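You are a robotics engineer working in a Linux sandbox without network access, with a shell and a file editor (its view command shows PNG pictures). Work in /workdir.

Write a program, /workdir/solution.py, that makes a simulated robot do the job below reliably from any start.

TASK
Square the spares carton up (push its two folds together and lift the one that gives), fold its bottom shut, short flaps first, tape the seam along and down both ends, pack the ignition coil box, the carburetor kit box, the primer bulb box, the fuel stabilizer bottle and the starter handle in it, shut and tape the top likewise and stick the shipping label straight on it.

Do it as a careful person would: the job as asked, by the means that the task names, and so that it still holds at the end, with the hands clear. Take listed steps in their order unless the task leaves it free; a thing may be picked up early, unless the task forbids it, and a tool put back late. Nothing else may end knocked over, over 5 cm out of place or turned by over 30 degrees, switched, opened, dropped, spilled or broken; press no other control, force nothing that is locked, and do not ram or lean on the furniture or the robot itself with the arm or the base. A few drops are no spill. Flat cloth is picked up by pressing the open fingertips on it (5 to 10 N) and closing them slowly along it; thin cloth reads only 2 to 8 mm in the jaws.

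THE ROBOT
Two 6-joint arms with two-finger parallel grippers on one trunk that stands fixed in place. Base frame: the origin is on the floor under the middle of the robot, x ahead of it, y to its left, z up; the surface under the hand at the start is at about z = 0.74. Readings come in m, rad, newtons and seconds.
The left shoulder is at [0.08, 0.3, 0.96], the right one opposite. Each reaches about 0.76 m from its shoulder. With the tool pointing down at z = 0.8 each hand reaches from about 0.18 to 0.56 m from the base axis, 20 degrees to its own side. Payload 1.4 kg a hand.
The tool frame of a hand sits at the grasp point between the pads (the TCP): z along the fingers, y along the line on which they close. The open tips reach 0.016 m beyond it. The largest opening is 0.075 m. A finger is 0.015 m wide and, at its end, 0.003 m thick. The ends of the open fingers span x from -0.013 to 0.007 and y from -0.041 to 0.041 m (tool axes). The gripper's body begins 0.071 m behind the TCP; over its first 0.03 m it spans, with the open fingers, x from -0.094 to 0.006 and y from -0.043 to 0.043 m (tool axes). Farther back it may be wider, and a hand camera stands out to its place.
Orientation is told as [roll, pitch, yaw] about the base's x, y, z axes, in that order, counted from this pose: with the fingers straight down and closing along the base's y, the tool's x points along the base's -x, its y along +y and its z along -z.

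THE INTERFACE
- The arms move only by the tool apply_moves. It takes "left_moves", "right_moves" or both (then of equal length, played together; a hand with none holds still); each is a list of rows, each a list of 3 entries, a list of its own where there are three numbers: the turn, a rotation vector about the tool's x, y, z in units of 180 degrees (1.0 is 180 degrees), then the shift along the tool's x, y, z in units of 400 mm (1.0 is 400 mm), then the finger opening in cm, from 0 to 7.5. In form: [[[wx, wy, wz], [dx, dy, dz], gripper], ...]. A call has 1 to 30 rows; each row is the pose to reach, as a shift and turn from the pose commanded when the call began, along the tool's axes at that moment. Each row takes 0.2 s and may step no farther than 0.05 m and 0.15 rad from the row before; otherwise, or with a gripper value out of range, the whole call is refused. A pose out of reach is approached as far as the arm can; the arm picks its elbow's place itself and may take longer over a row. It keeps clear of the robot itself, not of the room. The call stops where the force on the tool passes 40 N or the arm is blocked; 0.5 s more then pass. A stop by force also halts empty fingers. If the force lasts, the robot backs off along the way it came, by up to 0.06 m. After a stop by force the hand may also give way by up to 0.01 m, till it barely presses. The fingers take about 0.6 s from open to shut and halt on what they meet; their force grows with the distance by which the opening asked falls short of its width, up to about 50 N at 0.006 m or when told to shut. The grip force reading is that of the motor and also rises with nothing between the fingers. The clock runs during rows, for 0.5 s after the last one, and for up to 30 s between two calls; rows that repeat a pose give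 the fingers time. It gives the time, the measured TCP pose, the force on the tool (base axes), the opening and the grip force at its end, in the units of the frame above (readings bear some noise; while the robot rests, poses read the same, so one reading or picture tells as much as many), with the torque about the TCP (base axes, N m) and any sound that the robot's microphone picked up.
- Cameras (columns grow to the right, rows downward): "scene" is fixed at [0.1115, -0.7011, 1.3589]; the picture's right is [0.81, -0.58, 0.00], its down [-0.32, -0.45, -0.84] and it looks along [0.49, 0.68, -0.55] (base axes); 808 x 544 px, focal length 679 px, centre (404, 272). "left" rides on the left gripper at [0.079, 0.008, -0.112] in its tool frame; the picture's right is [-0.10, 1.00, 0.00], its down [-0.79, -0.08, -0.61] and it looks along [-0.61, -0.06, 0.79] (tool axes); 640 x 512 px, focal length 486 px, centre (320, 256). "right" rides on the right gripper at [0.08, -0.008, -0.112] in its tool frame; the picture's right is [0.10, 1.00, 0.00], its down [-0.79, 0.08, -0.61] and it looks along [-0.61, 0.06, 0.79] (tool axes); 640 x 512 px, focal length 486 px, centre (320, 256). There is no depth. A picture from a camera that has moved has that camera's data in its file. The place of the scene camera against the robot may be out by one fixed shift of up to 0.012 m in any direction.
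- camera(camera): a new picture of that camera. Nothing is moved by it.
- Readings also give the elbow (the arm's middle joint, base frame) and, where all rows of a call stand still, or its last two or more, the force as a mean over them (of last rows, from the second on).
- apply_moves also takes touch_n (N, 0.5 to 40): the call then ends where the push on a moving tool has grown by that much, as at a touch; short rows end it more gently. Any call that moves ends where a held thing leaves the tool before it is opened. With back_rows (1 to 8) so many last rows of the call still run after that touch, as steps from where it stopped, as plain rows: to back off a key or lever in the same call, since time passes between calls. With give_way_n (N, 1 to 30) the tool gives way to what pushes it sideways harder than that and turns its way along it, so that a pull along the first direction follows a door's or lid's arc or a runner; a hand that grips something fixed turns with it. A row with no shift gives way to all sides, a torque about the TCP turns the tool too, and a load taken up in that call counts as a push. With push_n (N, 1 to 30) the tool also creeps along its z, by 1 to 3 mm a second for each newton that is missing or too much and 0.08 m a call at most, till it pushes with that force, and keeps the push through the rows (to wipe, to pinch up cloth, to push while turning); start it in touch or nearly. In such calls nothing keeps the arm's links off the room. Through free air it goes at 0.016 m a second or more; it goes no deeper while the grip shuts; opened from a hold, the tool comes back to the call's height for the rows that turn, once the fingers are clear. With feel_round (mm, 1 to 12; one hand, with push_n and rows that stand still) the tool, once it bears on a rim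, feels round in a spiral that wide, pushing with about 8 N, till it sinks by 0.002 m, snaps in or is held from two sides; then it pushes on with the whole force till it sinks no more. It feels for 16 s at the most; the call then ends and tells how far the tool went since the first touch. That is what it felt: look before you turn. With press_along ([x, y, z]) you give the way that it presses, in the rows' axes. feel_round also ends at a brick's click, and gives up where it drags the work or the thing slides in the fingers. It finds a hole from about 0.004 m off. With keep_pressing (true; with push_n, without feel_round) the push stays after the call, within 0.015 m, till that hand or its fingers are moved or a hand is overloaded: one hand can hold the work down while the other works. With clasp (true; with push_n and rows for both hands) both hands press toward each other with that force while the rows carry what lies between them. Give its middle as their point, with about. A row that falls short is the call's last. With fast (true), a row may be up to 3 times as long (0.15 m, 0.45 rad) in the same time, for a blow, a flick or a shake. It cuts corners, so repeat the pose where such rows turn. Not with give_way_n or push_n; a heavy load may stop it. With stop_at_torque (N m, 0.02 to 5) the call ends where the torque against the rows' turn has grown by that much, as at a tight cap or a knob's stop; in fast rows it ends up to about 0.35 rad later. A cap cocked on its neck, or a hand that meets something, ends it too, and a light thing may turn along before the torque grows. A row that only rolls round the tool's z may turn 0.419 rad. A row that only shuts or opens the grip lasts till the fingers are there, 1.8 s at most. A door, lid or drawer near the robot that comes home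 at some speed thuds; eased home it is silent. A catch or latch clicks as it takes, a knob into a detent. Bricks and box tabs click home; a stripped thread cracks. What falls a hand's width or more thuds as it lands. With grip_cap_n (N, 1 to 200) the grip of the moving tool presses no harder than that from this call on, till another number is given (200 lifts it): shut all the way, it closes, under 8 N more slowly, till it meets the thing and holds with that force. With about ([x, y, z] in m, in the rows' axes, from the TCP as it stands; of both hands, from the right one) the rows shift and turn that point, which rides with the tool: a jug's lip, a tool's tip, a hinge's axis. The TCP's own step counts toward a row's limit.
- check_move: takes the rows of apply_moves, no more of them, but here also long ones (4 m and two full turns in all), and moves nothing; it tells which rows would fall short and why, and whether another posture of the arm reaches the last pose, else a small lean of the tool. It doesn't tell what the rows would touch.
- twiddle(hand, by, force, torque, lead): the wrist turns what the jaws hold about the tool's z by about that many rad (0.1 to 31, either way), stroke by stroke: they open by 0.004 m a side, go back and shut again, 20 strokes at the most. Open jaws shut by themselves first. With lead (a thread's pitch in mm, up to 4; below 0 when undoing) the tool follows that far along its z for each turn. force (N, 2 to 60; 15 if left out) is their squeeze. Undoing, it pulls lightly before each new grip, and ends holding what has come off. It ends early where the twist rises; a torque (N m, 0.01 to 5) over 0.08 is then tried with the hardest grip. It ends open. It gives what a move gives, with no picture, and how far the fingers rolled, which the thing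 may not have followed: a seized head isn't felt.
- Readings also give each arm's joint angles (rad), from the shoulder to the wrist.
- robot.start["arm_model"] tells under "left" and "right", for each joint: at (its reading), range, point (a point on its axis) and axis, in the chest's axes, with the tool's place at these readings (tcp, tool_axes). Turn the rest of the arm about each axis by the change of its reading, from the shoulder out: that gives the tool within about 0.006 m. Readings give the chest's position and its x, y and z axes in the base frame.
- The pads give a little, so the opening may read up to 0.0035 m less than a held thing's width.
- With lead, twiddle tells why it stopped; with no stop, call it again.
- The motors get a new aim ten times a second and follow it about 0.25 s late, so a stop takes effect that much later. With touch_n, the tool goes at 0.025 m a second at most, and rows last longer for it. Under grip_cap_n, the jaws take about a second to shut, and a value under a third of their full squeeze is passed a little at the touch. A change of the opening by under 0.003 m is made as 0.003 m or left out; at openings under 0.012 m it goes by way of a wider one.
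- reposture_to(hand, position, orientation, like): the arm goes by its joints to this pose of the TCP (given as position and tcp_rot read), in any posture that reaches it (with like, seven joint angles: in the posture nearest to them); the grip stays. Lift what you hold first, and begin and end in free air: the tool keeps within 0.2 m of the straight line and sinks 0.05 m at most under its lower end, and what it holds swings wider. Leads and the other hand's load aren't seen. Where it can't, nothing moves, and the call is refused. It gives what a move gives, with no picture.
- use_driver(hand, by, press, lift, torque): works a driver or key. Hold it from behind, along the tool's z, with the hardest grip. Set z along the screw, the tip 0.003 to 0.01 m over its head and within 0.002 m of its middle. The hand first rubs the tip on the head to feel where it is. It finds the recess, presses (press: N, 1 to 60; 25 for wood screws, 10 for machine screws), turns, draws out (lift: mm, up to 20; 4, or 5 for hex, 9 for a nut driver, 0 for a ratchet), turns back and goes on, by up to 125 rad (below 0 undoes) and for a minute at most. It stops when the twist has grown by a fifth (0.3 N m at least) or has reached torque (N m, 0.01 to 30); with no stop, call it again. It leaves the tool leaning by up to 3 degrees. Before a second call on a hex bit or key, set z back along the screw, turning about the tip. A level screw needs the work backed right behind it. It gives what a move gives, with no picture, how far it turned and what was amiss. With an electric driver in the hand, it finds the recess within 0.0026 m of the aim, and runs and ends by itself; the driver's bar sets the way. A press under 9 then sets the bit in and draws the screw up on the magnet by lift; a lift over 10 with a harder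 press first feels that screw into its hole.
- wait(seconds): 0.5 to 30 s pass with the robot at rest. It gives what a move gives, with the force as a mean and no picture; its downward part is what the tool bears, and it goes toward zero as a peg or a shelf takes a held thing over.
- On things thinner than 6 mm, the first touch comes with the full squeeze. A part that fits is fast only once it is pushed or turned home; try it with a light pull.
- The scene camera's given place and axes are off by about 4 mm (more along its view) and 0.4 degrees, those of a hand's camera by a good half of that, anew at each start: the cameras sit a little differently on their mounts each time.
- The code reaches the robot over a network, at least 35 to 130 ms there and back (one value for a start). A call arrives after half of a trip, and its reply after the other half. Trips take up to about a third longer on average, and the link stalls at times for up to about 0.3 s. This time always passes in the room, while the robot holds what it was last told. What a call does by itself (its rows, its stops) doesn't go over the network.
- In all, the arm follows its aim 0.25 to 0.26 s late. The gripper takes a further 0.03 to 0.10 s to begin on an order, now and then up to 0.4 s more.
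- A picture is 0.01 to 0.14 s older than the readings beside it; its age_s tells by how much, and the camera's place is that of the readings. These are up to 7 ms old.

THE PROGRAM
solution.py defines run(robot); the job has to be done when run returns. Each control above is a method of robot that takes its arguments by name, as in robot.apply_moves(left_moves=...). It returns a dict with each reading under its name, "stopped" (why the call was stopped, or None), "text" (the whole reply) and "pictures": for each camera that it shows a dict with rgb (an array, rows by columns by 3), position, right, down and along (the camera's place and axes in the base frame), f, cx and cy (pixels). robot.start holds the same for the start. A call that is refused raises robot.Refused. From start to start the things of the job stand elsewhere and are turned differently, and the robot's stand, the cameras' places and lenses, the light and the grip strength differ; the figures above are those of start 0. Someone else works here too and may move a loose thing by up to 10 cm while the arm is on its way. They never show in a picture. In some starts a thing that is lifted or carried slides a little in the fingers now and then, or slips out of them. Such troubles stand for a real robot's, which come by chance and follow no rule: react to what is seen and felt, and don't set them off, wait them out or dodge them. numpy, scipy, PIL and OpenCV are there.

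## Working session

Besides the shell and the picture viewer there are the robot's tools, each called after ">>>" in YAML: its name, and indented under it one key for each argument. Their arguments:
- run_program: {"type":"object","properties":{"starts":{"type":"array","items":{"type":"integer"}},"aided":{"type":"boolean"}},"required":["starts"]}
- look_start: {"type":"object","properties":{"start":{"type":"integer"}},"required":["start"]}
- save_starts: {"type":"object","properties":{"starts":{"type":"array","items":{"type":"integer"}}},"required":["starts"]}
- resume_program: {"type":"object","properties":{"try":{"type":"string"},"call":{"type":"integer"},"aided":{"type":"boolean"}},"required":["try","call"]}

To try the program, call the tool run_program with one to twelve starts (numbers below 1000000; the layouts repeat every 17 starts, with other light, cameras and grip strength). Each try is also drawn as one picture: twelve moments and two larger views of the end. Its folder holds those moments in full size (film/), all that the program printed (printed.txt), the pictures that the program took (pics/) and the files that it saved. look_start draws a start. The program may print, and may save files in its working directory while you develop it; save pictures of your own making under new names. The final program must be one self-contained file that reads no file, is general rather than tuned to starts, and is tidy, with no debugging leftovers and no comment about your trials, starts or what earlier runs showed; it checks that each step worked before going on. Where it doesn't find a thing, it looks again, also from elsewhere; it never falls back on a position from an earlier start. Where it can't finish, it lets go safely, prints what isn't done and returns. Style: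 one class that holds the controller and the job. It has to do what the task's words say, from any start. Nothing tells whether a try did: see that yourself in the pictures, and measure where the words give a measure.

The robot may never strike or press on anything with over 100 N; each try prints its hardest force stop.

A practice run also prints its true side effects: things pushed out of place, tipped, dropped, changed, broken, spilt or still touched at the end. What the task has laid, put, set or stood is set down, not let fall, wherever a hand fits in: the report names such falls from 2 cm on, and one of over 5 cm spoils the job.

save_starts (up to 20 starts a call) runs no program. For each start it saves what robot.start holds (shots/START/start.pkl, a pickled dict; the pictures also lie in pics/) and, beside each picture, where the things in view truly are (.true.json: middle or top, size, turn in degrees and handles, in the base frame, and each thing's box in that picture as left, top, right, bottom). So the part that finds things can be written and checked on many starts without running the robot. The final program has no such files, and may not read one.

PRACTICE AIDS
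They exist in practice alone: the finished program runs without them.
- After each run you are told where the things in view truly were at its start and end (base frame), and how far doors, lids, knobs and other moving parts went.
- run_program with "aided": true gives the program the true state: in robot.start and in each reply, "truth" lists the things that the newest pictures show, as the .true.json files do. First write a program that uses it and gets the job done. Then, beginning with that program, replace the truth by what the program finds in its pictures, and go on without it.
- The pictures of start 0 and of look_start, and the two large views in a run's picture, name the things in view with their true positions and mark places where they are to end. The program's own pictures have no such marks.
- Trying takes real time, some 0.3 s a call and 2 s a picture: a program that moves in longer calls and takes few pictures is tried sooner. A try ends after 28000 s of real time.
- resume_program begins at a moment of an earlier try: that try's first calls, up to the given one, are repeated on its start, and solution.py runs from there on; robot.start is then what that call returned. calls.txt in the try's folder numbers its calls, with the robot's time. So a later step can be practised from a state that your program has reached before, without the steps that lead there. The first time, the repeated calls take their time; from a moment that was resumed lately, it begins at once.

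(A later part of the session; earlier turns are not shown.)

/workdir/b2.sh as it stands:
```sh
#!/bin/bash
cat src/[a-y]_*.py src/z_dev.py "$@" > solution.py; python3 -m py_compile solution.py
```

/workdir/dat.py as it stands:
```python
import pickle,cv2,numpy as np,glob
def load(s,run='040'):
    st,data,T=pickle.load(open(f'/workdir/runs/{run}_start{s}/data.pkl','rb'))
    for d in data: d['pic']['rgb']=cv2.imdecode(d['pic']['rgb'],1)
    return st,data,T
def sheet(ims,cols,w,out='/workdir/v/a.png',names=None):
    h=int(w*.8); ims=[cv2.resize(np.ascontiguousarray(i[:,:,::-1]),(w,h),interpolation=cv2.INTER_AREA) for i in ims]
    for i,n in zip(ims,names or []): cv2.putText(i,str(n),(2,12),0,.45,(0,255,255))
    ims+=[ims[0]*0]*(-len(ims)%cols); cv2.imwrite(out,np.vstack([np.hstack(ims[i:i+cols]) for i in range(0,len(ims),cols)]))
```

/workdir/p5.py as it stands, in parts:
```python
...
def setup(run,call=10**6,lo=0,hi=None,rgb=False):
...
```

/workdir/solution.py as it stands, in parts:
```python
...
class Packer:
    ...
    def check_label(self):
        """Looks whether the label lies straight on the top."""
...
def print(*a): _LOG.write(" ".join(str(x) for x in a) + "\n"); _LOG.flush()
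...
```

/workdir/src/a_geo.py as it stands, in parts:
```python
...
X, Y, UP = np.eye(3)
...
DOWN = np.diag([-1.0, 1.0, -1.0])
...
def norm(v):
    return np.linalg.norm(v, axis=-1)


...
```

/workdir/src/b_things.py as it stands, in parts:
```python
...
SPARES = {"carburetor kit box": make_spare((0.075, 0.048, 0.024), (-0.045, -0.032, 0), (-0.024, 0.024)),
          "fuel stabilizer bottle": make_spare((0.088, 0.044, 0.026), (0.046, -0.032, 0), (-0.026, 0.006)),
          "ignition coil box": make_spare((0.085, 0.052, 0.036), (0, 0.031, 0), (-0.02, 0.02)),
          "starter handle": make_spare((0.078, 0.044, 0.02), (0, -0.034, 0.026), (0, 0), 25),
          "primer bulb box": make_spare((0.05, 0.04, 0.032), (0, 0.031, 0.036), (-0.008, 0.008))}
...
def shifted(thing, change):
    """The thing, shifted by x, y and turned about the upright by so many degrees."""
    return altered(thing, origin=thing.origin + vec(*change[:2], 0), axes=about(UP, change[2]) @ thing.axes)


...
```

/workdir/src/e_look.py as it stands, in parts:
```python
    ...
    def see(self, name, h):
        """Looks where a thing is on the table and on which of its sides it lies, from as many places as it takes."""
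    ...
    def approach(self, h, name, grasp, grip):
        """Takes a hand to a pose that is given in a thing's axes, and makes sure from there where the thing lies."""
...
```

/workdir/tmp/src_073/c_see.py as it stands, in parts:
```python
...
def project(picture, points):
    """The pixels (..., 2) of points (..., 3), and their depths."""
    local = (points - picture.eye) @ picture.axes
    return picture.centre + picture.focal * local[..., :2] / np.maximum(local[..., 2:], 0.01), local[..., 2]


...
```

```bash
cd /workdir && cat src/g_job.py src/h_tape.py
```

```text
    # ------------------------------------------------------------ the carton

    def plan_carry(self, start, goal):
        """How both hands clasp the carton by two walls and take it to the goal: their ways and the plan's worth."""
        spin = rotvec_of(goal.axes @ start.axes.T)
        count = 2 + int(np.degrees(norm(spin)) / 8)
        cartons = [standing(start, origin=start.origin + (goal.origin - start.origin) * f, axes=turn(spin * f) @ start.axes)
                   for f in np.linspace(0, 1, count)]
        cartons = [start] + [altered(c, origin=c.origin + 0.014 * UP) for c in cartons] + [goal]
        around, lean, flip, roll = np.array(list(product(range(0, 360, 6), (52, 58, 64, 70), (0, 180), (0, 18, -18)))).T
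        turns, boxes = about(X, around) @ about(Y, -lean) @ about(Y, -90) @ about(UP, 90 + flip + roll), self.obstacles("carton")

        def poses(normal, carton, gap, rows=slice(None)):
            R = carton.axes @ frame(UP, normal) @ turns[rows]
            spot = normal * (np.abs(normal) @ vec(LENGTH, WIDTH, 0) / 2 + CARD + gap)
            return touching(carton.origin + carton.axes @ spot, carton.axes @ normal, R), R

        def stages_of(option, h):
            some = [(start, 0.025), (goal, 0.025)] + [(c, 0) for c in [start, goal] + cartons[1:-1:3] + cartons[-2:-1]]
            return [(*poses(option[h], c, gap), boxes, panels(c)) for c, gap in some], abs(lean - 62) / 60 + abs(roll) / 50

        normals = [n for n in (X, -X, Y, -Y) if max(abs(c.axes[2] @ n) for c in (start, goal)) < 0.3
                   and (start.axes + goal.axes)[1] @ n > 0.3]
        found, worth = self.share([{h: SIDE[h] * normal for h in HANDS} for normal in normals], stages_of)
        if found is None:
            return SimpleNamespace(worth=worth, goal=goal)
        normal, picks = found[0]["left"], found[1]
        steps = [(start, 0.025, 0), (start, 0, 0)] + [(c, 0, 7) for c in cartons] + [(goal, 0, 0), (goal, 0.025, 0)]
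        ways = {h: [(*poses(normal * SIDE[h], c, gap, k), 0, -squeeze * SIDE[h] * c.axes @ normal) for c, gap, squeeze in steps]
                for h, k in picks.items()}
        return SimpleNamespace(worth=worth, goal=goal, ways=ways,
                               note=(normal, {h: (around[k], lean[k], flip[k], roll[k]) for h, k in picks.items()}),  #D
                               )

    def carry(self, plan):
        print("   carry", plan.goal.origin[:2], round(heading(plan.goal.axes[:, 0])), plan.goal.axes[:, 2].round(), round(plan.worth, 2), str(plan.note).replace("np.int64", ""))  #D
        self.reach(plan.ways)
        self.maybe = [plan.goal]
        for rows, speed, hold in ((slice(1, 3), 0.05, 1), (slice(3, -3), 0.1, 0), (slice(-3, None), 0.05, 0)):
            self.move({h: way[rows] for h, way in plan.ways.items()}, speed=speed, hold=hold)
        self.carton, self.maybe = plan.goal, [self.carton]
        self.see_carton()

    @staticmethod
    def good_enough(plans):
        """The first plan that is at ease, else the best."""
        seen = []
        for plan in plans:
            seen.append(plan)
            if plan.worth > 0.35:
                break
        return max(seen, key=lambda plan: plan.worth)

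    def stand(self, end, place):
        """Stands the carton at a work place with this end up: tips it as often as it takes, and turns it."""
        def at(origin, bearing, tip=0):
            return standing(carton, origin=origin, axes=about(UP, wrap(bearing - now, 180)) @ carton.axes @ about(X, tip))

        for _ in range(8):
            carton, bearing = self.carton, heading(place.axes[:, 0])
            rise, now = (2 * end - 1) * carton.axes[2, 2], heading(carton.axes[:, 0])
            if rise > 0.9 and abs(wrap(bearing - now, 180)) < 8 and norm((carton.origin - place.origin)[:2]) < 0.02:
                return
            tips = [tip for tip in (90, -90) if (2 * end - 1) * (carton.axes @ about(X, tip))[2, 2] > rise + 0.5]
            if tips:
                spots = [self.across.origin + vec(x, y, 0) for y, x in product((0, 0.035, -0.035), (0, -0.025, 0.025))]
                tips.sort(key=lambda tip: (at(spots[0], 90, tip).axes @ at(spots[0], 90).axes.T)[2, 0])
                tipped = self.good_enough(altered(self.plan_carry(at(spot, 90), at(spot, 90, tip)), spot=spot)
                                          for spot, tip in product(spots, tips))
                there = abs(wrap(now - 90, 180)) < 5 and norm((carton.origin - tipped.spot)[:2]) < 0.012
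                goals = [tipped.goal] + [at(tipped.spot, 90)] * (not there)
            else:
                goals = [at(place.origin, bearing)] + [at(place.origin, now + wrap(bearing - now, 180) / 2)] * bool(
                    abs(wrap(bearing - now, 180)) > 20)
            plan = self.good_enough(self.plan_carry(carton, goal) for goal in goals)
            if plan.worth == -np.inf:
                raise RuntimeError("the carton can't be clasped")
            self.carry(plan)
        raise RuntimeError("the carton didn't come to stand as it should")

    # ------------------------------------------------------------ the flaps

    def plan_flap(self, h, carton, end, wall, stages, radius, side, aside, fence):
        """How a hand bears on a flap, from outside (side 1) or from inside (-1).

        A stage gives the flap's angle (None: at rest), the tips' gap from it and their distance from the hinge."""
        turns, follow = np.concatenate([self.turns] * 2), np.repeat([0.0, 0.3], len(self.turns))
        rest, boxes = carton.flaps[end, wall], self.obstacles("carton") + fence
        head_on = np.abs(turns[:, :, 2] @ walls(carton)[2][wall])

        def poses(rows, angle, gap=0.0, out=radius):
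            angle = rest if angle is None else angle
            inner = max(angle, 0) if side > 0 else angle
            hinge, edge, face = flap_frame(carton, end, wall, inner)
            R = turn(np.outer(follow[rows], np.radians(inner) * np.cross(face, edge))) @ turns[rows]
            point = hinge + FLAP * flap_frame(carton, end, wall, angle)[1] - (FLAP - out) * edge
            return touching(point + side * (CARD / 2 + gap) * face + aside * walls(carton)[1][wall % 2], side * face, R), R, side * face

        def at(angle, gap=0.0, out=radius, force=0.0):
            p, R, face = poses(slice(k, k + 1), angle, gap, out)
            return p[0], R[0], 0, -face * force

        k, worth = self.best(h, [(*poses(slice(None), *stage)[:2], boxes,
                                  panels(bent(carton, end, [wall], rest if stage[0] is None else stage[0]))) for stage in stages],
                             0.2 * (1 + side * turns[:, :, 2] @ flap_frame(carton, end, wall, side * 60)[2])
                             + 8 * np.maximum(head_on - 0.45, 0) * (rest < 25))
        return SimpleNamespace(hand=h, end=end, wall=wall, side=side, radius=radius, at=at, worth=worth, fresh=abs(rest) < 15, angle=rest,
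                               force=CREASE[wall % 2] / radius)

    def plan_flaps(self, end, flaps, stages, radii, side=1, asides=(0,)):
        """Each hand's work on the flap of its side. The arms keep to their sides of the carton's middle."""
        middle, along, inward, _ = walls(self.carton)
        near, far = sorted(flaps, key=lambda i: -middle[i][1])
        fence = [(self.carton.origin, frame(UP, inward[near]), vec(0.001, 0.4 if flaps == SHORT else 0.15, 0.6))]
        works = [max((self.plan_flap(h, self.carton, end, wall, stages, radius, side, aside, fence) for aside in asides),
                     key=lambda work: work.worth) for h, wall, radius in zip(HANDS, (near, far), radii)]
        print("   plans", [round(float(work.worth), 2) for work in works])  #D
        if min(work.worth for work in works) == -np.inf:
            raise RuntimeError("the flaps are out of reach")
        return works

    def sweep(self, works, goal):
        """Pushes flaps on step by step, each time with the force that the last step took; tells whether they got there."""
        for step in range(12):
            ways, gains = {}, []
            for work in works:
                angles = work.angle + work.side * np.arange(-20, 50, 1.5)
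                misses = np.array([p + R @ TIP for p, R, *_ in map(work.at, angles)]) - self.point(work.hand)
                now = angles[np.argmin(norm(misses))]
                felt = self.felt(work.hand) @ work.at(now, force=1)[3]
                print("   sweep", work.hand, round(now), "off %.3f" % norm(misses).min(), "f %.1f" % felt, self.felt(work.hand).round(1))  #D
                left = work.side * (goal - now)
                if work.fresh and (step == 2 and felt < 0.35 * work.force or norm(misses).min() > 0.0135):
                    return False
                if left > 3:
                    force = np.clip(felt, 0.5 * work.force, 1.4 * work.force)
                    ways[work.hand] = [work.at(now + work.side * min(22, left + 3) * f / 3, force=force) for f in (1, 2, 3)]
                    gains.append(work.side * (now - work.angle))
                work.angle = now
            if not ways or step > 1 and max(gains) < 2.5:
                break
            self.move(ways, speed=0.07, strict=False)
        return all(work.side * (goal - work.angle) < 12 for work in works)

    def let_spring(self, works, seconds):
        """Holds the flaps till their creases have set, lets them spring back and looks which of them have been bent."""
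        self.trace("bent")  #D
        self.wait(seconds)
        self.move({work.hand: [work.at(work.angle * f) for f in np.linspace(0.95, 0.5, 5)] + [work.at(0.45 * work.angle, 0.015)]
                   for work in works}, speed=0.06)
        states = [self.carton]
        for work in works:
            states = [bent(state, work.end, [work.wall], 0.58 * work.angle) for state in states] + states
        self.carton, *self.maybe = states
        self.see_carton()

    def splay(self, end, flaps, angle):
        """Bends two opposite flaps out."""
        stages = [(None, 0.012), (None, 0.012, FLAP + 0.02), (-18,), (angle / 2,), (angle,)]
        works = self.plan_flaps(end, flaps, stages, (0.056, 0.056), -1, (0, 0.02, -0.02))
        self.reach({work.hand: [work.at(*stages[1])] for work in works})
        self.move({work.hand: [work.at(*stages[0]), work.at(None)] for work in works}, speed=0.06)
        self.settle(*HANDS, within=0.003)
        self.sweep(works, angle)
        self.let_spring(works, 4)

    def fold(self, end, flaps):
        """Bends two opposite flaps in at once, so that each hand takes up the other's push; tells whether both came.

        Where one has been bent already, its hand pins the carton down by it while the other is bent."""
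        radii = (0.06, 0.051) if flaps == LONG else (0.055, 0.055)
        works = self.plan_flaps(end, flaps, [(90,), (45,), (0,), (None, 0.004), (None, 0.02)], radii)
        self.reach({work.hand: [work.at(None, 0.02)] for work in works})
        self.move({work.hand: [work.at(None)] for work in works}, speed=0.05)
        self.settle(*HANDS, within=0.003)
        behind, ahead = sorted(works, key=lambda work: work.angle)
        if ahead.angle > max(behind.angle, 0) + 25:
            self.sweep([ahead], 90)
            self.nudge(ahead.hand, push=5 * walls(self.carton)[2][ahead.wall] - 15 * UP)
            done = self.sweep([behind], 90)
        else:
            done = self.sweep(works, 90)
        self.let_spring(works, 4 if flaps == LONG and done else 0.5)
        return done and self.carton.flaps[end, flaps].min() > 25

    def crease(self, end):
        """Bends both short flaps on into the carton, so far that they spring back only till they lie level."""
        angle = 152 if end == BOTTOM else 145
        works = self.plan_flaps(end, SHORT, [(angle,), (90,), (None,), (None, 0.02)], (0.05, 0.05), asides=(0, 0.02, -0.02))
        self.reach({work.hand: [work.at(None, 0.02)] for work in works})
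        self.move({work.hand: [work.at(None)] for work in works}, speed=0.06)
        done = self.sweep(works, 90) and self.sweep(works, angle)
        self.let_spring(works, 10)
        return done

    def shut_short(self, end):
        """Folds the short flaps in; where they stay up, the long ones are bent out of their way."""
        self.stand(end, self.across)
        if self.carton.flaps[end, SHORT].min() < 30 and not self.fold(end, SHORT):
            if self.carton.flaps[end, SHORT].max() < 25:
                self.stand(end, self.slanted)
                self.splay(end, LONG, -35)
            raise RuntimeError("the short flaps didn't go down")
        if not self.crease(end):
            raise RuntimeError("the short flaps didn't go down far enough")

    def shut_long(self, end):
        self.stand(end, self.slanted)
        if not self.fold(end, LONG):
            if self.failures and self.carton.flaps[end, LONG].max() < 15:
                self.shut_short(end)
            raise RuntimeError("the long flaps didn't go down")

    # ------------------------------------------------------------ taping

    def hold_flaps(self, end, force=15.0):
        """The left hand's open fingers lay both long flaps down, near the end at which the tape will arrive."""
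        top, along = seam(self.carton)
        R = frame(-along * sin(38) - UP * cos(38), along)
        way = [(touching(top + 0.068 * along + (0.056 * cos(a) + gap) * UP, UP, R), R, min(7.5, 200 * (0.076 - 0.056 * sin(a))),
                -UP * push) for a, gap, push in [(35, 0.035, 0), (35, 0.005, 0)] + [(a, 0, (a - 40) / 5) for a in range(45, 91, 9)]]
        self.travel("left", *way[0][:3])
        self.check_carton()
        self.maybe = [self.carton]
        self.move({"left": way[1:] + [(None, None, None, -force * UP)]}, speed=0.04, hold=2)
        flaps = self.carton.flaps.copy()
        flaps[end] = 90
        self.carton = altered(self.carton, flaps=flaps)

    def tape(self, end):
        """Tapes a seam, puts the gun back and looks whether the flaps stay down."""
        if end not in self.sealed:
            self.roll_tape(end)
        self.park("left")
        if "tape gun" in self.homes:
            if not self.hand["right"].load:
                self.take("right", "tape gun", GUN_GRASP)
            self.put("right", self.homes["tape gun"])
        self.see_carton()
        if end not in self.sealed or end not in self.carton.taped:
            self.sealed.discard(end)
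            raise RuntimeError("the tape has a gap, or doesn't hold the flaps down")
        self.bad_runs = 0

    def roll_tape(self, end):
        """Rolls the tape on from end to end and cuts it, while the left hand holds the flaps and the carton.

        The tape rips off the roll as long as it is being laid, and it snaps where it ends."""
        self.stand(end, self.slanted)
        self.park("left")
        self.take("right", "tape gun", GUN_GRASP)
        self.hold_flaps(end)
        self.trace("held")  #D
        (top, along), (runs, places, normals) = seam(self.carton), tape_way(self.carton)
        across, shift = np.cross(UP, along), np.zeros(3)
        places = places + (0, 0, 0.007, -0.007)[self.bad_runs % 4] * across
        forces = np.interp(np.abs(runs), [0.07, 0.085, 0.143, 0.155], [5, 3, 3, 5])

        def at(k, gap=0.0, force=1.0, ahead=0.0, drag=0.0, lean=None):
            onward = np.cross(across, normals[k])
            lean = np.interp(runs[k] + ahead, *LEANS) if lean is None else lean
            p, R = gun_pose(self.hand["right"].grasp, places[k] + shift + gap * normals[k] + ahead * onward, along, lean)
            return p, R, 0, drag * onward - force * forces[k] * normals[k]

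        def backed(way, **options):
            down = self.hand["left"].push[2] * UP
            self.move({"right": way, "left": [(None, None, None, down - 0.7 * w[3] * vec(1, 1, 0)) for w in way]},
                      strict=False, **options)

        def roll(goal):
            before, urge = -9, 0.0
            for _ in range(30):
                off = self.point("right") - places - shift
                k = np.argmin(norm(off - np.outer(off @ across, across)))
                pull = self.felt("right") @ np.cross(across, normals[k])
                print(f"   #{self.n} run {runs[k]:.3f} n {off[k] @ normals[k] * 1e3:.1f} side {(off[k] + shift) @ across * 1e3:.1f} Fn {-self.felt('right') @ normals[k]:.1f} drag {pull:.1f} w {self.reading['right_width']}")  #D
                if runs[k] > goal - 0.005:
                    return
                before, urge = k, (urge + 1) * (k < before + 4)
                shift[:] -= 0.3 * across * ((off[k] + shift) @ across)
                if forces[k] > 4.5:
                    shift[:] += 0.7 * normals[k] * np.clip(off[k] @ normals[k], -0.005, 0.005)
                step = min(np.clip(0.085 - abs(runs[k]), 0.011, 0.03), goal - runs[k])
                backed([at(k, ahead=step * f / 3, drag=1 + min(urge, 6)) for f in (1, 2, 3)], speed=0.05)
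            raise RuntimeError("the tape gun doesn't roll on")

        self.travel("right", *at(0, 0.025)[:3])
        self.see_held("right")  #D
        self.settle("right", within=0.002)
        self.heard, self.bad_runs = "", self.bad_runs + 1
        backed([at(0, 0.008, 0), at(0, force=1.1)], speed=0.03, hold=3)
        shift += along * np.clip((self.point("right") - places[0]) @ along, -0.015, 0.015)
        self.trace("touch")  #D
        if "rip" not in self.sounds():
            raise RuntimeError("the tape didn't stick")
        roll(-0.02)
        self.trace("half")  #D
        self.hold_aside([self.balls("right", self.solve("right", *at(k)[:2])[0]) for k in np.searchsorted(runs, [-0.02, 0.03, 0.08, 0.12, runs[-1]])])
        roll(runs[-1])
        broken = "snap" in self.sounds()
        for lean in range(-45, -19, 5):
            backed([at(-1, lean=lean)], speed=0.05)
            if "snap" in self.sounds():
                self.sealed |= set() if broken else {end}
                break
        self.carton = altered(self.carton, taped={*self.carton.taped, end})
        backed([at(-1, 0, 0, lean=lean), at(-1, 0.03, 0, lean=lean)], speed=0.04)
        self.move({"left": [(None, None, None, ZERO), (self.aim("left")[0] + 0.03 * UP,)]}, speed=0.06)

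    def sounds(self):
        """What has been heard since this was last asked."""
        heard, self.heard = self.heard, ""
        return heard

    def hold_aside(self, gun_ways):
        """The left hand leaves the seam, which the tape holds by now, and presses on the carton beside it."""
        (top, along), (p, R) = seam(self.carton), self.aim("left")
        side, boxes = np.cross(along, UP), self.obstacles("carton")
        self.move({"left": [(p, R, None, ZERO), (p + 0.012 * UP,), (p + 0.012 * UP + 0.04 * side - 0.04 * R[:, 2],)]}, speed=0.06)
        spots = touching(top + 0.055 * side - 0.03 * along, UP, self.turns)
        k, _ = self.best("left", [(spots + rise * UP, self.turns, boxes, panels(self.carton), other)
                                  for rise, other in [(0.03, gun_ways[0])] + [(0, other) for other in gun_ways]],
                         0.5 * (1 + self.turns[:, 2, 2]))
        if k is None:
            raise RuntimeError("the left hand can't hold the carton beside the seam")
        self.travel("left", spots[k] + 0.03 * UP, self.turns[k], 0)
        self.move({"left": [(spots[k],), (None, None, None, -12 * UP)]}, speed=0.05)
```

```bash
cd /workdir && cat src/i_pack.py src/j_run.py src/z_dev.py e32.py; cat p5.py plot.py; cat la.sh
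```

```text
    # ------------------------------------------------------------ packing

    def plan_stowing(self, name):
        axes, slot = about(UP, heading(seam(self.carton, 90)[1])), SPARES[name].slot
        goal = make_thing(self.carton.origin - (HEIGHT / 2 - 1.5 * CARD) * UP + axes @ slot, axes)
        return self.plan_move(name, goal, HEIGHT + 0.03 - slot[2], np.sign(slot[1]) * vec(0, 5, 10, 14))

    def packed(self, name):
        return box_distance(self.things[name].origin, [(self.carton.origin, self.carton.axes, vec(LENGTH, WIDTH, 1) / 2)])[0] < 0

    def pack(self, name):
        for tries in range(5):
            if self.packed(name):
                return
            self.stand(TOP, self.across)
            plan = self.things[name].axes[2, 2] > 0.5 and self.plan_stowing(name)
            if plan and (plan.worth > 0.3 or tries):
                self.transfer(name, plan)
                self.trace("packed", plan.hand)  #D
                self.see_carton()
            else:
                self.bring(name, self.work_zone())
        raise RuntimeError(f"the {name} can't be put into the carton")

    # ------------------------------------------------------------ the label

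    @staticmethod
    def label_pose(carton, pinch, angle, rise=0.0):
        """The tool pose in which the label's free end lies on its spot and the label rises from there at this angle."""
        top, along = seam(carton, 70)
        end, R = top + LABEL_ASIDE * np.cross(UP, along) + LABEL[1] / 2 * along, about(UP, heading(along) - 90) @ pinch
        return end + 0.99 * (LABEL[1] - PINCH) * (UP * sin(angle) - along * cos(angle)) + rise * UP - R @ TIP, R

    def plan_label(self, bearing):
        """How the right hand pinches the label so that it can also lay it on the carton when that has this bearing."""
        feeder, carton = self.things["label feeder"], standing(self.carton, origin=self.across.origin)
        carton = shifted(carton, (0, 0, wrap(bearing - heading(carton.axes[:, 0]), 180)))
        tilt, flip = np.array(list(product((28, 35, 42, 49), (0, 180)))).T
        G = about(X, -90 - tilt) @ about(UP, flip)
        g = LABEL_END + PINCH * Y - G @ TIP
        boxes = self.obstacles("carton", "label feeder", *SPARES) + moved(SHAPES["label feeder"][:1], feeder.origin, feeder.axes)
        stages = [(feeder.origin + (g + shift) @ feeder.axes.T, feeder.axes @ G, boxes + panels(carton))
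                  for shift in (ZERO, -0.035 * Y, PEEL)]
        stages += [(*self.label_pose(shifted(carton, (0, 0, twist)), G, *stage), boxes, panels(carton))
                   for stage, twist in product(((55, 0.03), (5,)), (-4, 4))]
        k, worth = self.best("right", stages, (tilt - 28) / 25, 0)
        print("   label plan", bearing, k, round(worth, 2))  #D
        return SimpleNamespace(worth=worth, place=carton, grasp=k is not None and (g[k], G[k]))

    def take_label(self, place, axes):
        """Pinches the label's end, coming level with it, and draws it off the feeder."""
        self.nudge("right", grip=0, hold=6, grip_cap_n=200)
        self.empty_grip = self.reading["right_grasp_force"]
        self.approach("right", "label feeder", (place - 0.035 * Y, axes), 3.0)
        feeder = self.things["label feeder"]
        self.move({"right": [gripping(feeder, (place - 0.025 * Y, axes))]}, speed=0.04)
        self.settle("right")
        self.move({"right": [gripping(feeder, (place, axes))]}, speed=0.04)
        self.nudge("right", grip=0, hold=5, grip_cap_n=200)
        print("   label grip", self.reading["right_width"], self.reading["right_grasp_force"], self.empty_grip)  #D
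        self.hold("right", "label", (place, axes))
        self.nudge("right", feeder.axes @ PEEL, speed=0.05)
        hanging = np.array([(x, r * cos(42), -r * sin(42)) for x in (-0.025, 0.025) for r in (0.04, 0.07, 0.1)])
        self.hand["right"].held = np.c_[hanging @ axes + TIP, np.full(6, 0.015)]

    def lay_label(self):
        """Lands the label's free end, lowers it taut, and lets go while the left hand holds it down."""
        (top, along), pinch = seam(self.carton, 70), self.hand["right"].grasp[1]
        across, steep = np.cross(UP, along), 14 - np.degrees(np.arcsin(pinch[2, 2]))
        spots, boxes = touching(top + LABEL_ASIDE * across, UP, self.turns), self.obstacles("carton")
        low = arm_balls(self.arm["right"], self.solve("right", *self.label_pose(self.carton, pinch, 5))[0], hand_balls(-1, 0))
        k, _ = self.best("left", [(spots + x * along + z * UP, self.turns, boxes, panels(self.carton), other)
                                  for x, z, other in ((0.035, 0, low), (0.035, 0.03, low), (-0.05, 0, None))],
                         1 + self.turns[:, :, 2] @ unit(UP + 0.5 * along))
        if k is None:
            raise RuntimeError("the left hand can't press the label on")
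        self.travel("right", *self.label_pose(self.carton, pinch, steep, 0.03))
        self.check_carton()
        self.settle("right")
        self.move({"right": [self.label_pose(self.carton, pinch, angle) for angle in np.linspace(steep, 5, 6)]}, speed=0.04)
        self.hold("right")
        self.travel("left", spots[k] + 0.035 * along + 0.03 * UP, self.turns[k], 0)
        self.move({"left": [(spots[k] + 0.035 * along,), (None, None, None, -6 * UP)]}, speed=0.05)
        self.nudge("right", grip=1.0, hold=2)
        self.nudge("right", -0.04 * along, speed=0.04)
        self.nudge("right", 0.05 * (UP - along))
        self.park("right")
        way = [(None, None, None, ZERO), (self.aim("left")[0] + 0.008 * UP,)]
        for i, x in enumerate(np.linspace(0.047, -0.047, 6)):
            for y in (-0.025, 0, 0.025)[::1 - 2 * (i % 2)]:
                p = spots[k] + x * along + y * across
                way += [(p + gap * UP, None, None, -push * UP) for gap, push in (
                    (0.008, 0), (0, 2.4), (0, 4.8), (0, 4.8), (0, 2.4), (0.008, 0))]
        self.move({"left": way}, speed=0.14)
        self.nudge("left", 0.04 * UP)
        self.trace("labelled", "left")  #D

    def label(self):
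        if not self.hand["right"].load:
            plan = max(map(self.plan_label, (80, 70, 60, 50)), key=lambda plan: min(plan.worth, 0.8))
            if not plan.grasp:
                raise RuntimeError("the label is out of reach")
            self.stand(TOP, plan.place)
            self.park("left")
            self.take_label(*plan.grasp)
        self.lay_label()

    def check_label(self):
        """Looks whether the label lies straight on the top."""
        self.see_carton()
        top, along = seam(self.carton, 70)
        guess = make_thing(top + LABEL_ASIDE * np.cross(UP, along), about(UP, heading(along) - 90))
        pictures = [picture for h in HANDS for picture in self.view(h, top, 0.3, steep=(54, 66, 78))]
        change, share, seen = fit(lambda trial: [(moved([(ZERO, *LABEL_BOX[1:])], **vars(shifted(guess, trial))), "white")],
                                  ZERO, POSE_SPREAD, pictures, FAR, FURNITURE)
        print("   label seen", change, round(share, 2), seen, self.T.get("shipping label", {}).get("yaw"))  #D
        if share < 0.5 or abs(change[2]) > 8:
            raise RuntimeError("the label doesn't lie straight on the carton")

    # ------------------------------------------------------------ the whole job

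    def open_top(self):
        self.stand(TOP, self.across)
        self.splay(TOP, SHORT, -80)

    def let_go(self):
        """Takes the hands off what they touch, and sets down what they hold where it came from."""
        for h in HANDS:
            self.back_off(h)
        for h, hand in self.hand.items():
            if hand.load in WARES:
                self.put(h, self.homes[hand.load])

    def recover(self):
        """Lets go, and looks at the carton and for what has fallen. What fell over the carton and isn't beside it lies in it."""
        self.let_go()
        if self.across:
            self.see_carton()
        if self.fallen:
            name, h = self.fallen
            try:
                self.see(name, h)
            except RuntimeError:
                if name not in SPARES or not self.packed(name):
                    raise
            if name in SPARES:
                del self.homes[name]
            self.fallen = None

    def attempt(self, step, *args):
        """Does a step; after a failure it lets go, looks and tries again. Tells whether the step was done."""
        for self.failures in range(7):
            try:
                if self.failures:
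                    self.recover()
                step(*args)
                return True
            except (RuntimeError, self.robot.Refused) as trouble:
                print("Trouble:", trouble)
                self.note()  #D
        return False

    def begin(self):
        self.survey()
        self.choose_places()

    def steps(self):
        def shut(end, name):
            return [(f"folding the {name}'s short flaps", self.shut_short, end),
                    (f"folding the {name}'s long flaps", self.shut_long, end), (f"taping the {name}", self.tape, end)]

        return [("finding the things", self.begin), ("squaring the carton up", self.square_up), *shut(BOTTOM, "bottom"),
                ("standing the carton upright", self.open_top), *[(f"packing the {name}", self.pack, name) for name in SPARES],
                *shut(TOP, "top"), ("labelling the carton", self.label), ("checking the label", self.check_label)]

    def work(self, steps):
        while steps and self.attempt(*steps[0][1:]):
            self.mark(steps[0][0])  #D
            steps = steps[1:]
        if steps:
            self.attempt(self.let_go)
            print("Not done:", ", ".join(step[0] for step in steps))
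        for h in HANDS:
            self.attempt(self.park, h)


import pickle, os, time as _time, traceback
np.set_printoptions(precision=4, suppress=True, linewidth=220)
_LOG = open("log.txt", "w") if os.getcwd() != "/workdir" else __import__("sys").stdout
_print = print
def print(*a): _LOG.write(" ".join(str(x) for x in a) + "\n"); _LOG.flush()
WN = ["front", "right", "back", "left"]
class Spy:
    def __init__(s, robot, dev): s.robot, s.dev, s.start, s.Refused = robot, dev, robot.start, robot.Refused
    def __getattr__(s, name):
        def call(**kw):
            r = getattr(s.robot, name)(**kw); s.dev.n += 1; s.dev.upd(r)
            x = [l for l in r.get("text", "").split("\n") if l and not l.startswith(("t:", "left_", "right_", "chest", "right joints", "left joints", "stops so far"))]
            if r.get("stopped") or "out of reach" in r.get("text", ""): print("  STOP", s.dev.n, x)
            elif name != "camera" and x: print("  TEXT", s.dev.n, x)
            return r
        return call
def true_pose(t, n): return vec(*t["centre"][:2], t["yaw"])
class Dev(Packer):
    def __init__(s, robot, state=None):
        s.n = 0; s.k = 0; s.T = {}; s.seen = {}; s.upd(robot.start); s._fake = getattr(robot, "rows", None) == 0
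        start = robot.start
        if state:
            first = pickle.load(open(f"/workdir/runs/{state[0]}/pics.pkl", "rb"))
            robot.start = start = dict(first, **{k: v for k, v in start.items() if k != "pictures"})
        else: pickle.dump(start, open("pics.pkl", "wb"))
        super().__init__(Spy(robot, s))
        if state:
            pickle.dump(first, open("pics.pkl", "wb"))
            f = open(f"/workdir/runs/{state[0]}/states.pkl", "rb"); got = None
            try:
                while True:
                    n, b = pickle.load(f)
                    if n <= state[1]: got = b
            except EOFError: pass
            s.__dict__.update(pickle.loads(got)); s.n = state[1]
            for c in [s.carton, s.across, s.slanted, *s.maybe]:
                if c and not hasattr(c, "taped"): c.taped = ()
            for h in HANDS:
                if not hasattr(s.hand[h], "grasp"): s.hold(h)
    def upd(s, r):
        if r.get("truth"): s.seen = {t["name"].replace("red ", ""): t for t in r["truth"]}; s.T.update(s.seen)
    def keep(s, picture, shot, cover):
        if s._fake: return
        rec = dict(n=s.n, t=s.reading["t"], png=cv2.imencode(".png", shot["rgb"], [16, 1])[1], cover=np.float32(cover), truth=s.seen,
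                   **{k: v for k, v in vars(picture).items() if k != "image"})
        picture.n = s.n
        with open("pics.pkl", "ab") as f: pickle.dump(rec, f)
    def off(s, name, thing):
        if name == "carton":
            c = s.true_carton(s.T)
            if c is None: return "?"
            R = thing.axes @ c.axes.T
            return "%.0f %.0f %.0f mm %.1f deg sk %.0f/%.0f" % (*(1e3 * (thing.origin - c.origin)), np.degrees(rotvec_of(R))[2], thing.skew, c.skew)
        if name not in s.T: return "at %.3f %.3f %.0f" % (*thing.origin[:2], heading(thing.axes[:, 0]))
        t = true_pose(s.T[name], name)
        return "%.0f %.0f mm %.1f deg" % (*(1e3 * (thing.origin[:2] - t[:2])), wrap(heading(thing.axes[:, 0]) - t[2], 180 if "box" in name else 360))
    def judge(s, name, found):
        print("   find", name[:7], f"#{s.n}", " | ".join(s.off(name, t) + " %.2f %d" % (sh, t.seen) for t, sh in sorted(found, key=lambda x: -x[1])[:2]))
    def mark(s, name):
        print("MARK", name, "call", s.n, "t", s.reading["t"], "cpu %.0f" % _time.process_time()); s.save()
    def save(s):
        b = pickle.dumps({k: v for k, v in s.__dict__.items() if k not in ("robot", "reading", "turns") and not k.startswith("_")})
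        with open("states.pkl", "ab") as f: pickle.dump((s.n, b), f)
    def play(s, rows, **kw):
        s.save()
        try: return super().play(rows, **kw)
        finally: s.save()
    def true_carton(s, T=None):
        T = s.seen if T is None else T
        c = altered(s.carton) if s.carton else make_carton(ZERO, np.eye(3), 2.); c.flaps = c.flaps.copy(); names = {"spares carton": 0}
        for i, w in enumerate(WN):
            if i: names[f"spares carton {w} wall"] = i
            for e, en in enumerate(("bottom", "top")):
                n = f"spares carton {w} {en} flap"; names[n] = 4 + 4 * e + i
                if n in T: c.flaps[e, i] = T[n]["now"]
            if i and f"spares carton {w} wall" in T: a = T[f"spares carton {w} wall"]["now"]; c.skew = 180 - a if i == 2 else a
        c0 = altered(c, origin=ZERO, axes=np.eye(3)); P = panels(c0); A, B = [], []
        for n, k in names.items():
            if n in T:
                A.append(P[k][0]); B.append(T[n]["centre"])
                if k >= 4: A.append(flap_frame(c0, k // 4 - 1, k % 4, 0)[0]); B.append(T[n]["pivot"])
        if len(A) < 4: return None
        A, B = np.array(A), np.array(B); R = Rotation.align_vectors(B - B.mean(0), A - A.mean(0))[0].as_matrix()
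        c.axes, c.origin = R, B.mean(0) - R @ A.mean(0); c.known = [k for n, k in names.items() if n in T]
        return c
    def show(s, c):
        if c is None: return "unseen"
        z = c.axes[:, 2]; f = lambda e: " ".join("%d" % c.flaps[e, i] if 4 + 4 * e + i in getattr(c, "known", range(12)) else "?" for i in range(4))
        return f"at {c.origin.round(3)} x {heading(c.axes[:, 0]):.1f} z {z.round(2)} skew {c.skew:.0f} bot [{f(0)}] top [{f(1)}]"
    def rep(s, *hands):
        for h in hands or HANDS:
            (p, R), (a, Ra) = s.pose(h), s.aim(h)
            print(f"  #{s.n} t={s.reading['t']} {h[0]} pt", s.point(h).round(3), "e", (1e3 * (s.point(h) - a - Ra @ s.hand[h].contact)).round(1), "deg", np.degrees(rotvec_of(R @ Ra.T)).round(1), "F", s.reading[h + "_ft_force"], "w", s.reading[h + "_width"], s.reading[h + "_grasp_force"])
    def snap(s, name, *cams):
        s.k += 1; T = {}
        for c in cams or ("scene",):
            p = s.robot.camera(camera=c)["pictures"][c]; T.update(s.seen)
            cv2.imwrite(f"s{s.k:02d}_{name}_{c}.jpg", np.ascontiguousarray(p["rgb"][:, :, ::-1]), [1, 90])
        c = s.true_carton(T); print("==", name, f"#{s.n}", s.show(c)); return c
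    def true_things(s):
        s.things = {n: make_thing(vec(*t["centre"][:2], TABLE if n not in SPARES else t["foot_top_z"][0]), about(UP, true_pose(t, n)[2])) for n, t in s.T.items() if n in SHAPES}
    def trace(s, name, *cams):
        s.snap(name, "scene", *cams); s.rep()
    def sweep(s,works,goal):
        ok=super().sweep(works,goal)
        if s._fake:
            s.move({w.hand:[w.at(goal)] for w in works})
            for w in works: w.angle=goal
        return ok or s._fake
    def note(s):
        print("    at", " < ".join(f"{f.name}:{f.lineno}" for f in traceback.extract_tb(__import__("sys").exc_info()[2])[::-1][:5]), f"#{s.n}"); s.snap("trouble")
def run(robot):
    d = Dev(robot)
    try: d.work(d.steps())
    except Exception: print(traceback.format_exc()[-900:])
    d.snap("end")
"""offline harness on pics.pkl / states.pkl"""
import glob,sys,time,os,pickle
os.chdir('/workdir')
from dat import sheet
exec(''.join(open(f).read() for f in sorted(glob.glob('/workdir/src/[a-z]_*.py'))))
class Rob:
    rows=0; Refused=Exception
def records(run):
    f=open(f'/workdir/runs/{run}/pics.pkl','rb'); yield pickle.load(f)
    try:
        while True: yield pickle.load(f)
    except EOFError: pass
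def setup(run,call=10**6,lo=0,hi=None,rgb=False):
    it=records(run); r=Rob(); r.start=next(it); os.makedirs('tmp/p',exist_ok=True); os.chdir('tmp/p'); P=Dev(r,state=(run,call)); os.chdir('/workdir'); pics=[]
    P.save=lambda:0
    for d in it:
        if not lo<=d['n']<=(hi or call): continue
        p=SimpleNamespace(**d); im=cv2.imdecode(p.png,1)
        hid=shadow(p,p.cover); hid[410:]|=p.source in HANDS; p.image=develop(im,hid); pics.append(p)
        if rgb: p.rgb=im
        del p.png
    P.place_cameras(pics)
    if run<'072' and pics: P.learn_tints(pics)
    else:
        for p in pics: balance(p,P.tints[p.source])
    return P,pics
def draw(P,p,name,thing,size=None,mag=1):
    im=cv2.resize(p.rgb,None,fx=mag,fy=mag,interpolation=cv2.INTER_CUBIC); U=[]
    for b,c in parts_of(name,thing):
        w,pl,px,nm=outline(p,b,P.obstacles(name,'unknown'))
        if not len(w): continue
        sc=p.focal/max(norm(b[0][0]-p.eye),.15); off,vis=find_edges(p,c,px,nm,max(3,round(.006*sc))); U+=list(px[vis])
        for u,o,v in zip(px,off,vis):
            if v: cv2.circle(im,tuple((u*mag*16-8).astype(int)),24,(0,255,0) if abs(o)<max(2,.003*sc) else (255,0,255),-1,cv2.LINE_AA,4)
    if len(U)<8: return None
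    if size is None: return im
    c=(np.min(U,0)+np.max(U,0))/2*mag; s=int(max(np.ptp(U,axis=0).max()*1.3,size)*mag)
    return cv2.getRectSubPix(im,(int(s*1.25),s),tuple(c))
from p5 import *
RUN={s:('070' if s in (0,3,5,9,13,15) else '071')+f'_start{s}' for s in range(17)}
def layout(s):
    P,_=setup(RUN[s],hi=-1); P.things.pop('unknown',0)
    P.things['starter handle']=shifted(P.things['starter handle'],(0,0,-90)) if 'starter handle' in P.things else None
    P.things={k:v for k,v in P.things.items() if v}
    for n in LOOKS:
        if n not in P.things: t=P.T[n]; P.things[n]=make_thing(vec(*t['centre'][:2],TABLE),about(UP,true_pose(t,n)[2]))
    return P
def plot(P,title='',sc=330):
    im=np.full((370,int(1.42*sc),3),255,'u1'); f=lambda p:(int(im.shape[1]/2-p[1]*sc),int(295-p[0]*sc))
    def box(b,col): cv2.polylines(im,[cv2.convexHull(np.array([f(b[0]+b[1]@(c*b[2])) for c in CUBE]))],True,col,1,cv2.LINE_AA)
    box(FURNITURE[1],(150,150,150))
    for y in(.3,-.3): cv2.circle(im,f((.06,y)),int(.53*sc),(220,220,220))
    if hasattr(P,'place'): cv2.circle(im,f(P.place),int(.13*sc),(200,200,255))
    for b in panels(P.carton): box(b,(190,130,0))
    for n,t in P.things.items():
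        for b in moved(SHAPES[n],t.origin,t.axes)[:1 if n=='leaflet' else 9]+moved([LABEL_BOX]*(n=='label feeder'),t.origin,t.axes): box(b,{'i':(0,0,255),'c':(0,160,0),'p':(255,140,0),'f':(200,0,0),'t':(255,0,0)}.get(n[0],(0,0,0)))
    cv2.putText(im,str(title),(3,14),0,.5,(0,0,0)); return im
if __name__=='__main__':
    ims=[]
    for s in range(17):
        P=layout(s); P.place=vec(.4,-.01); ims.append(plot(P,s))
    sheet(ims,5,390)
#!/bin/bash
# ./la.sh [include-regex] [width] [run] : logs of all starts of the last run
r=${3:-$(ls -d runs/* | sort | tail -1 | cut -c6-8)}
for d in $(ls -d runs/${r}_* | sort -t t -k3 -n); do echo "--- $d"; grep -E "${1:-.}" $d/log.txt | sed 's/array//g;s/np.float64//g;s/  */ /g' | cut -c1-${2:-130}; done
```

```bash
cd /workdir && ./b2.sh e32.py && python3 -m pyflakes solution.py 2>&1 | head; grep -n "MARK\|labelled" runs/073_start0/log.txt | tail -5; cat > p25.py <<'E'
from p5 import *
import traceback
# smoke test of vision steps on stored pictures
run='073_start0'
P,pics=setup(run,10**6,lo=0)
print(len(pics), pics[-1].n)
P.fallen,P.homes,P.sealed,P.heard,P.bad_runs,P.empty_grip=None,{},set(),'',0,0.
def fake(lo,hi):
    src=[p for p in pics if lo<=p.n<=hi]
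    P.view=lambda h,*a,**k:[p for p in src if p.source==h][-1:]
    P.photo=lambda s,**k:([p for p in src if p.source==s] or src)[-1]
    P.travel=lambda *a,**k:None
    print([(p.n,p.source) for p in src])
N=pics[-1].n
fake(N-25,N)
try: P.check_label()
except Exception: traceback.print_exc()
E
python3 p25.py 2>&1 | tail -20
```

```text
python3.13: No module named pyflakes
388:MARK folding the top's short flaps call 843 t 1241.7 cpu 100
412:MARK folding the top's long flaps call 890 t 1306.4 cpu 104
452:MARK taping the top call 953 t 1406.9 cpu 107
467:== labelled #1012 at [0.395 0.023 0.79 ] x -101.0 z [-0. -0.  1.] skew 88 bot [? ? ? ?] top [90 90 90 ?]
470:MARK labelling the carton call 1012 t 1513.2 cpu 110
290 995
[(970, 'left'), (971, 'right'), (976, 'left'), (978, 'right'), (979, 'scene'), (982, 'right'), (993, 'scene'), (994, 'left'), (995, 'right')]
   find carton #1000000 -8 -4 -0 mm -3.8 deg sk 88/88 0.92 95
   label seen [0. 0. 0.] 0.0 54 -13.0
Traceback (most recent call last):
  File "/workdir/p25.py", line 16, in <module>
    try: P.check_label()
         ~~~~~~~~~~~~~^^
  File "<string>", line 2124, in check_label
RuntimeError: the label doesn't lie straight on the carton
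```

```bash
cd /workdir && cat > p25.py <<'E'
from p5 import *
import traceback
run='073_start0'
L=open(f'runs/{run}/log.txt').read().split('\n')
print([l for l in L if 'MARK' in l][:9])
P,pics=setup(run,140,lo=0)
P.fallen,P.homes,P.sealed,P.heard,P.bad_runs,P.empty_grip=None,{},set(),'',0,0.
P.things['starter handle']=shifted(P.things['starter handle'],(0,0,-90))
def fake(lo,hi):
    src=[p for p in pics if lo<=p.n<=hi]
    def near(h,t):
        c=[p for p in src if p.source==h]
        return sorted(c,key=lambda p:norm(project(p,t)[0]-p.centre)+300*norm(p.eye-t))[:1]
    P.view=lambda h,t,*a,**k:near(h,t)
    P.photo=lambda s,**k:near(s,P.tgt)[0]
    P.travel=lambda *a,**k:None
fake(0,140)
for n in list(SPARES)+['tape gun','label feeder']:
    P.tgt=P.things[n].origin
    h='left' if n in SPARES else 'right'
    try:
        t0=time.time(); P.see(n,h); P.approach(h,n,(0.065*UP,DOWN),5); print(n,time.time()-t0)
    except Exception: traceback.print_exc()
E
python3 p25.py 2>&1 | tail -40 | cut -c1-200
```

```text
['MARK finding the things call 75 t 168.2 cpu 30', 'MARK squaring the carton up call 362 t 571.9 cpu 69', "MARK folding the bottom's short flaps call 426 t 671.2 cpu 75", "MARK folding the bottom's lo
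   find carbure #140 -1 -1 mm 89.8 deg 0.60 73 | -1 -1 mm 89.9 deg 0.59 74
   find carbure #140 44 39 mm -0.5 deg 0.71 116 | 44 39 mm -0.5 deg 0.71 116
   approach carbure 44 39 mm -0.5 deg -> 43 38 mm -0.5 deg dz 2 0.89 44 [np.float64(0.82), np.float64(0.89)]
carburetor kit box 0.7378973960876465
   find fuel st #140 -9 -5 mm -0.8 deg 0.61 101 | -9 -5 mm -2.3 deg 0.61 101
   find fuel st #140 -9 -5 mm -0.9 deg 0.60 202 | -9 -5 mm -1.4 deg 0.60 202
   find fuel st #140 -9 -5 mm -0.7 deg 0.60 303 | -9 -5 mm -1.1 deg 0.60 303
   approach fuel st -9 -5 mm -0.7 deg -> -8 -7 mm -0.2 deg dz -1 0.53 76 [np.float64(0.29), np.float64(0.32)]
   find fuel st #140 -9 -4 mm -3.5 deg 0.61 101 | -9 -5 mm -0.9 deg 0.60 101
   find fuel st #140 -9 -5 mm -0.8 deg 0.61 202 | -9 -5 mm -1.4 deg 0.60 202
   find fuel st #140 -9 -5 mm -1.0 deg 0.60 303 | -9 -5 mm -1.1 deg 0.60 303
fuel stabilizer bottle 10.449711084365845
   find ignitio #140 18 -4 mm 0.5 deg 0.50 21 | 11 -5 mm -0.5 deg 0.43 22
   find ignitio #140 18 -4 mm -0.0 deg 0.81 42 | 18 -4 mm 0.7 deg 0.81 42
   approach ignitio 18 -4 mm -0.0 deg -> 17 -5 mm 0.1 deg dz 1 0.53 21 [np.float64(0.4), np.float64(0.53)]
   find ignitio #140 -14 -8 mm -0.2 deg 1.00 49 | -14 -8 mm -0.2 deg 1.00 49
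Traceback (most recent call last):
  File "/workdir/p25.py", line 22, in <module>
    t0=time.time(); P.see(n,h); P.approach(h,n,(0.065*UP,DOWN),5); print(n,time.time()-t0)
                                ~~~~~~~~~~^^^^^^^^^^^^^^^^^^^^^^^
  File "<string>", line 1291, in approach
RuntimeError: the ignition coil box wasn't where it had been
   find starter #140 45 29 mm -142.2 deg 0.20 13 | 46 21 mm 111.9 deg 0.20 19
   find starter #140 32 38 mm -5.3 deg 0.47 28 | 40 14 mm 2.9 deg 0.47 30
   find starter #140 -216 -140 mm -24.7 deg 1.00 48 | 12 -13 mm 47.0 deg 0.57 42
   approach starter -216 -140 mm -24.7 deg -> -216 -140 mm -24.7 deg dz -0 0.0 0 [0.0, 0.0]
   find starter #140 -217 -139 mm -22.8 deg 0.93 60 | -192 -137 mm 156.6 deg 0.47 55
starter handle 1.9271602630615234
Traceback (most recent call last):
  File "/workdir/p25.py", line 19, in <module>
    P.tgt=P.things[n].origin
          ~~~~~~~~^^^
KeyError: 'primer bulb box'
```

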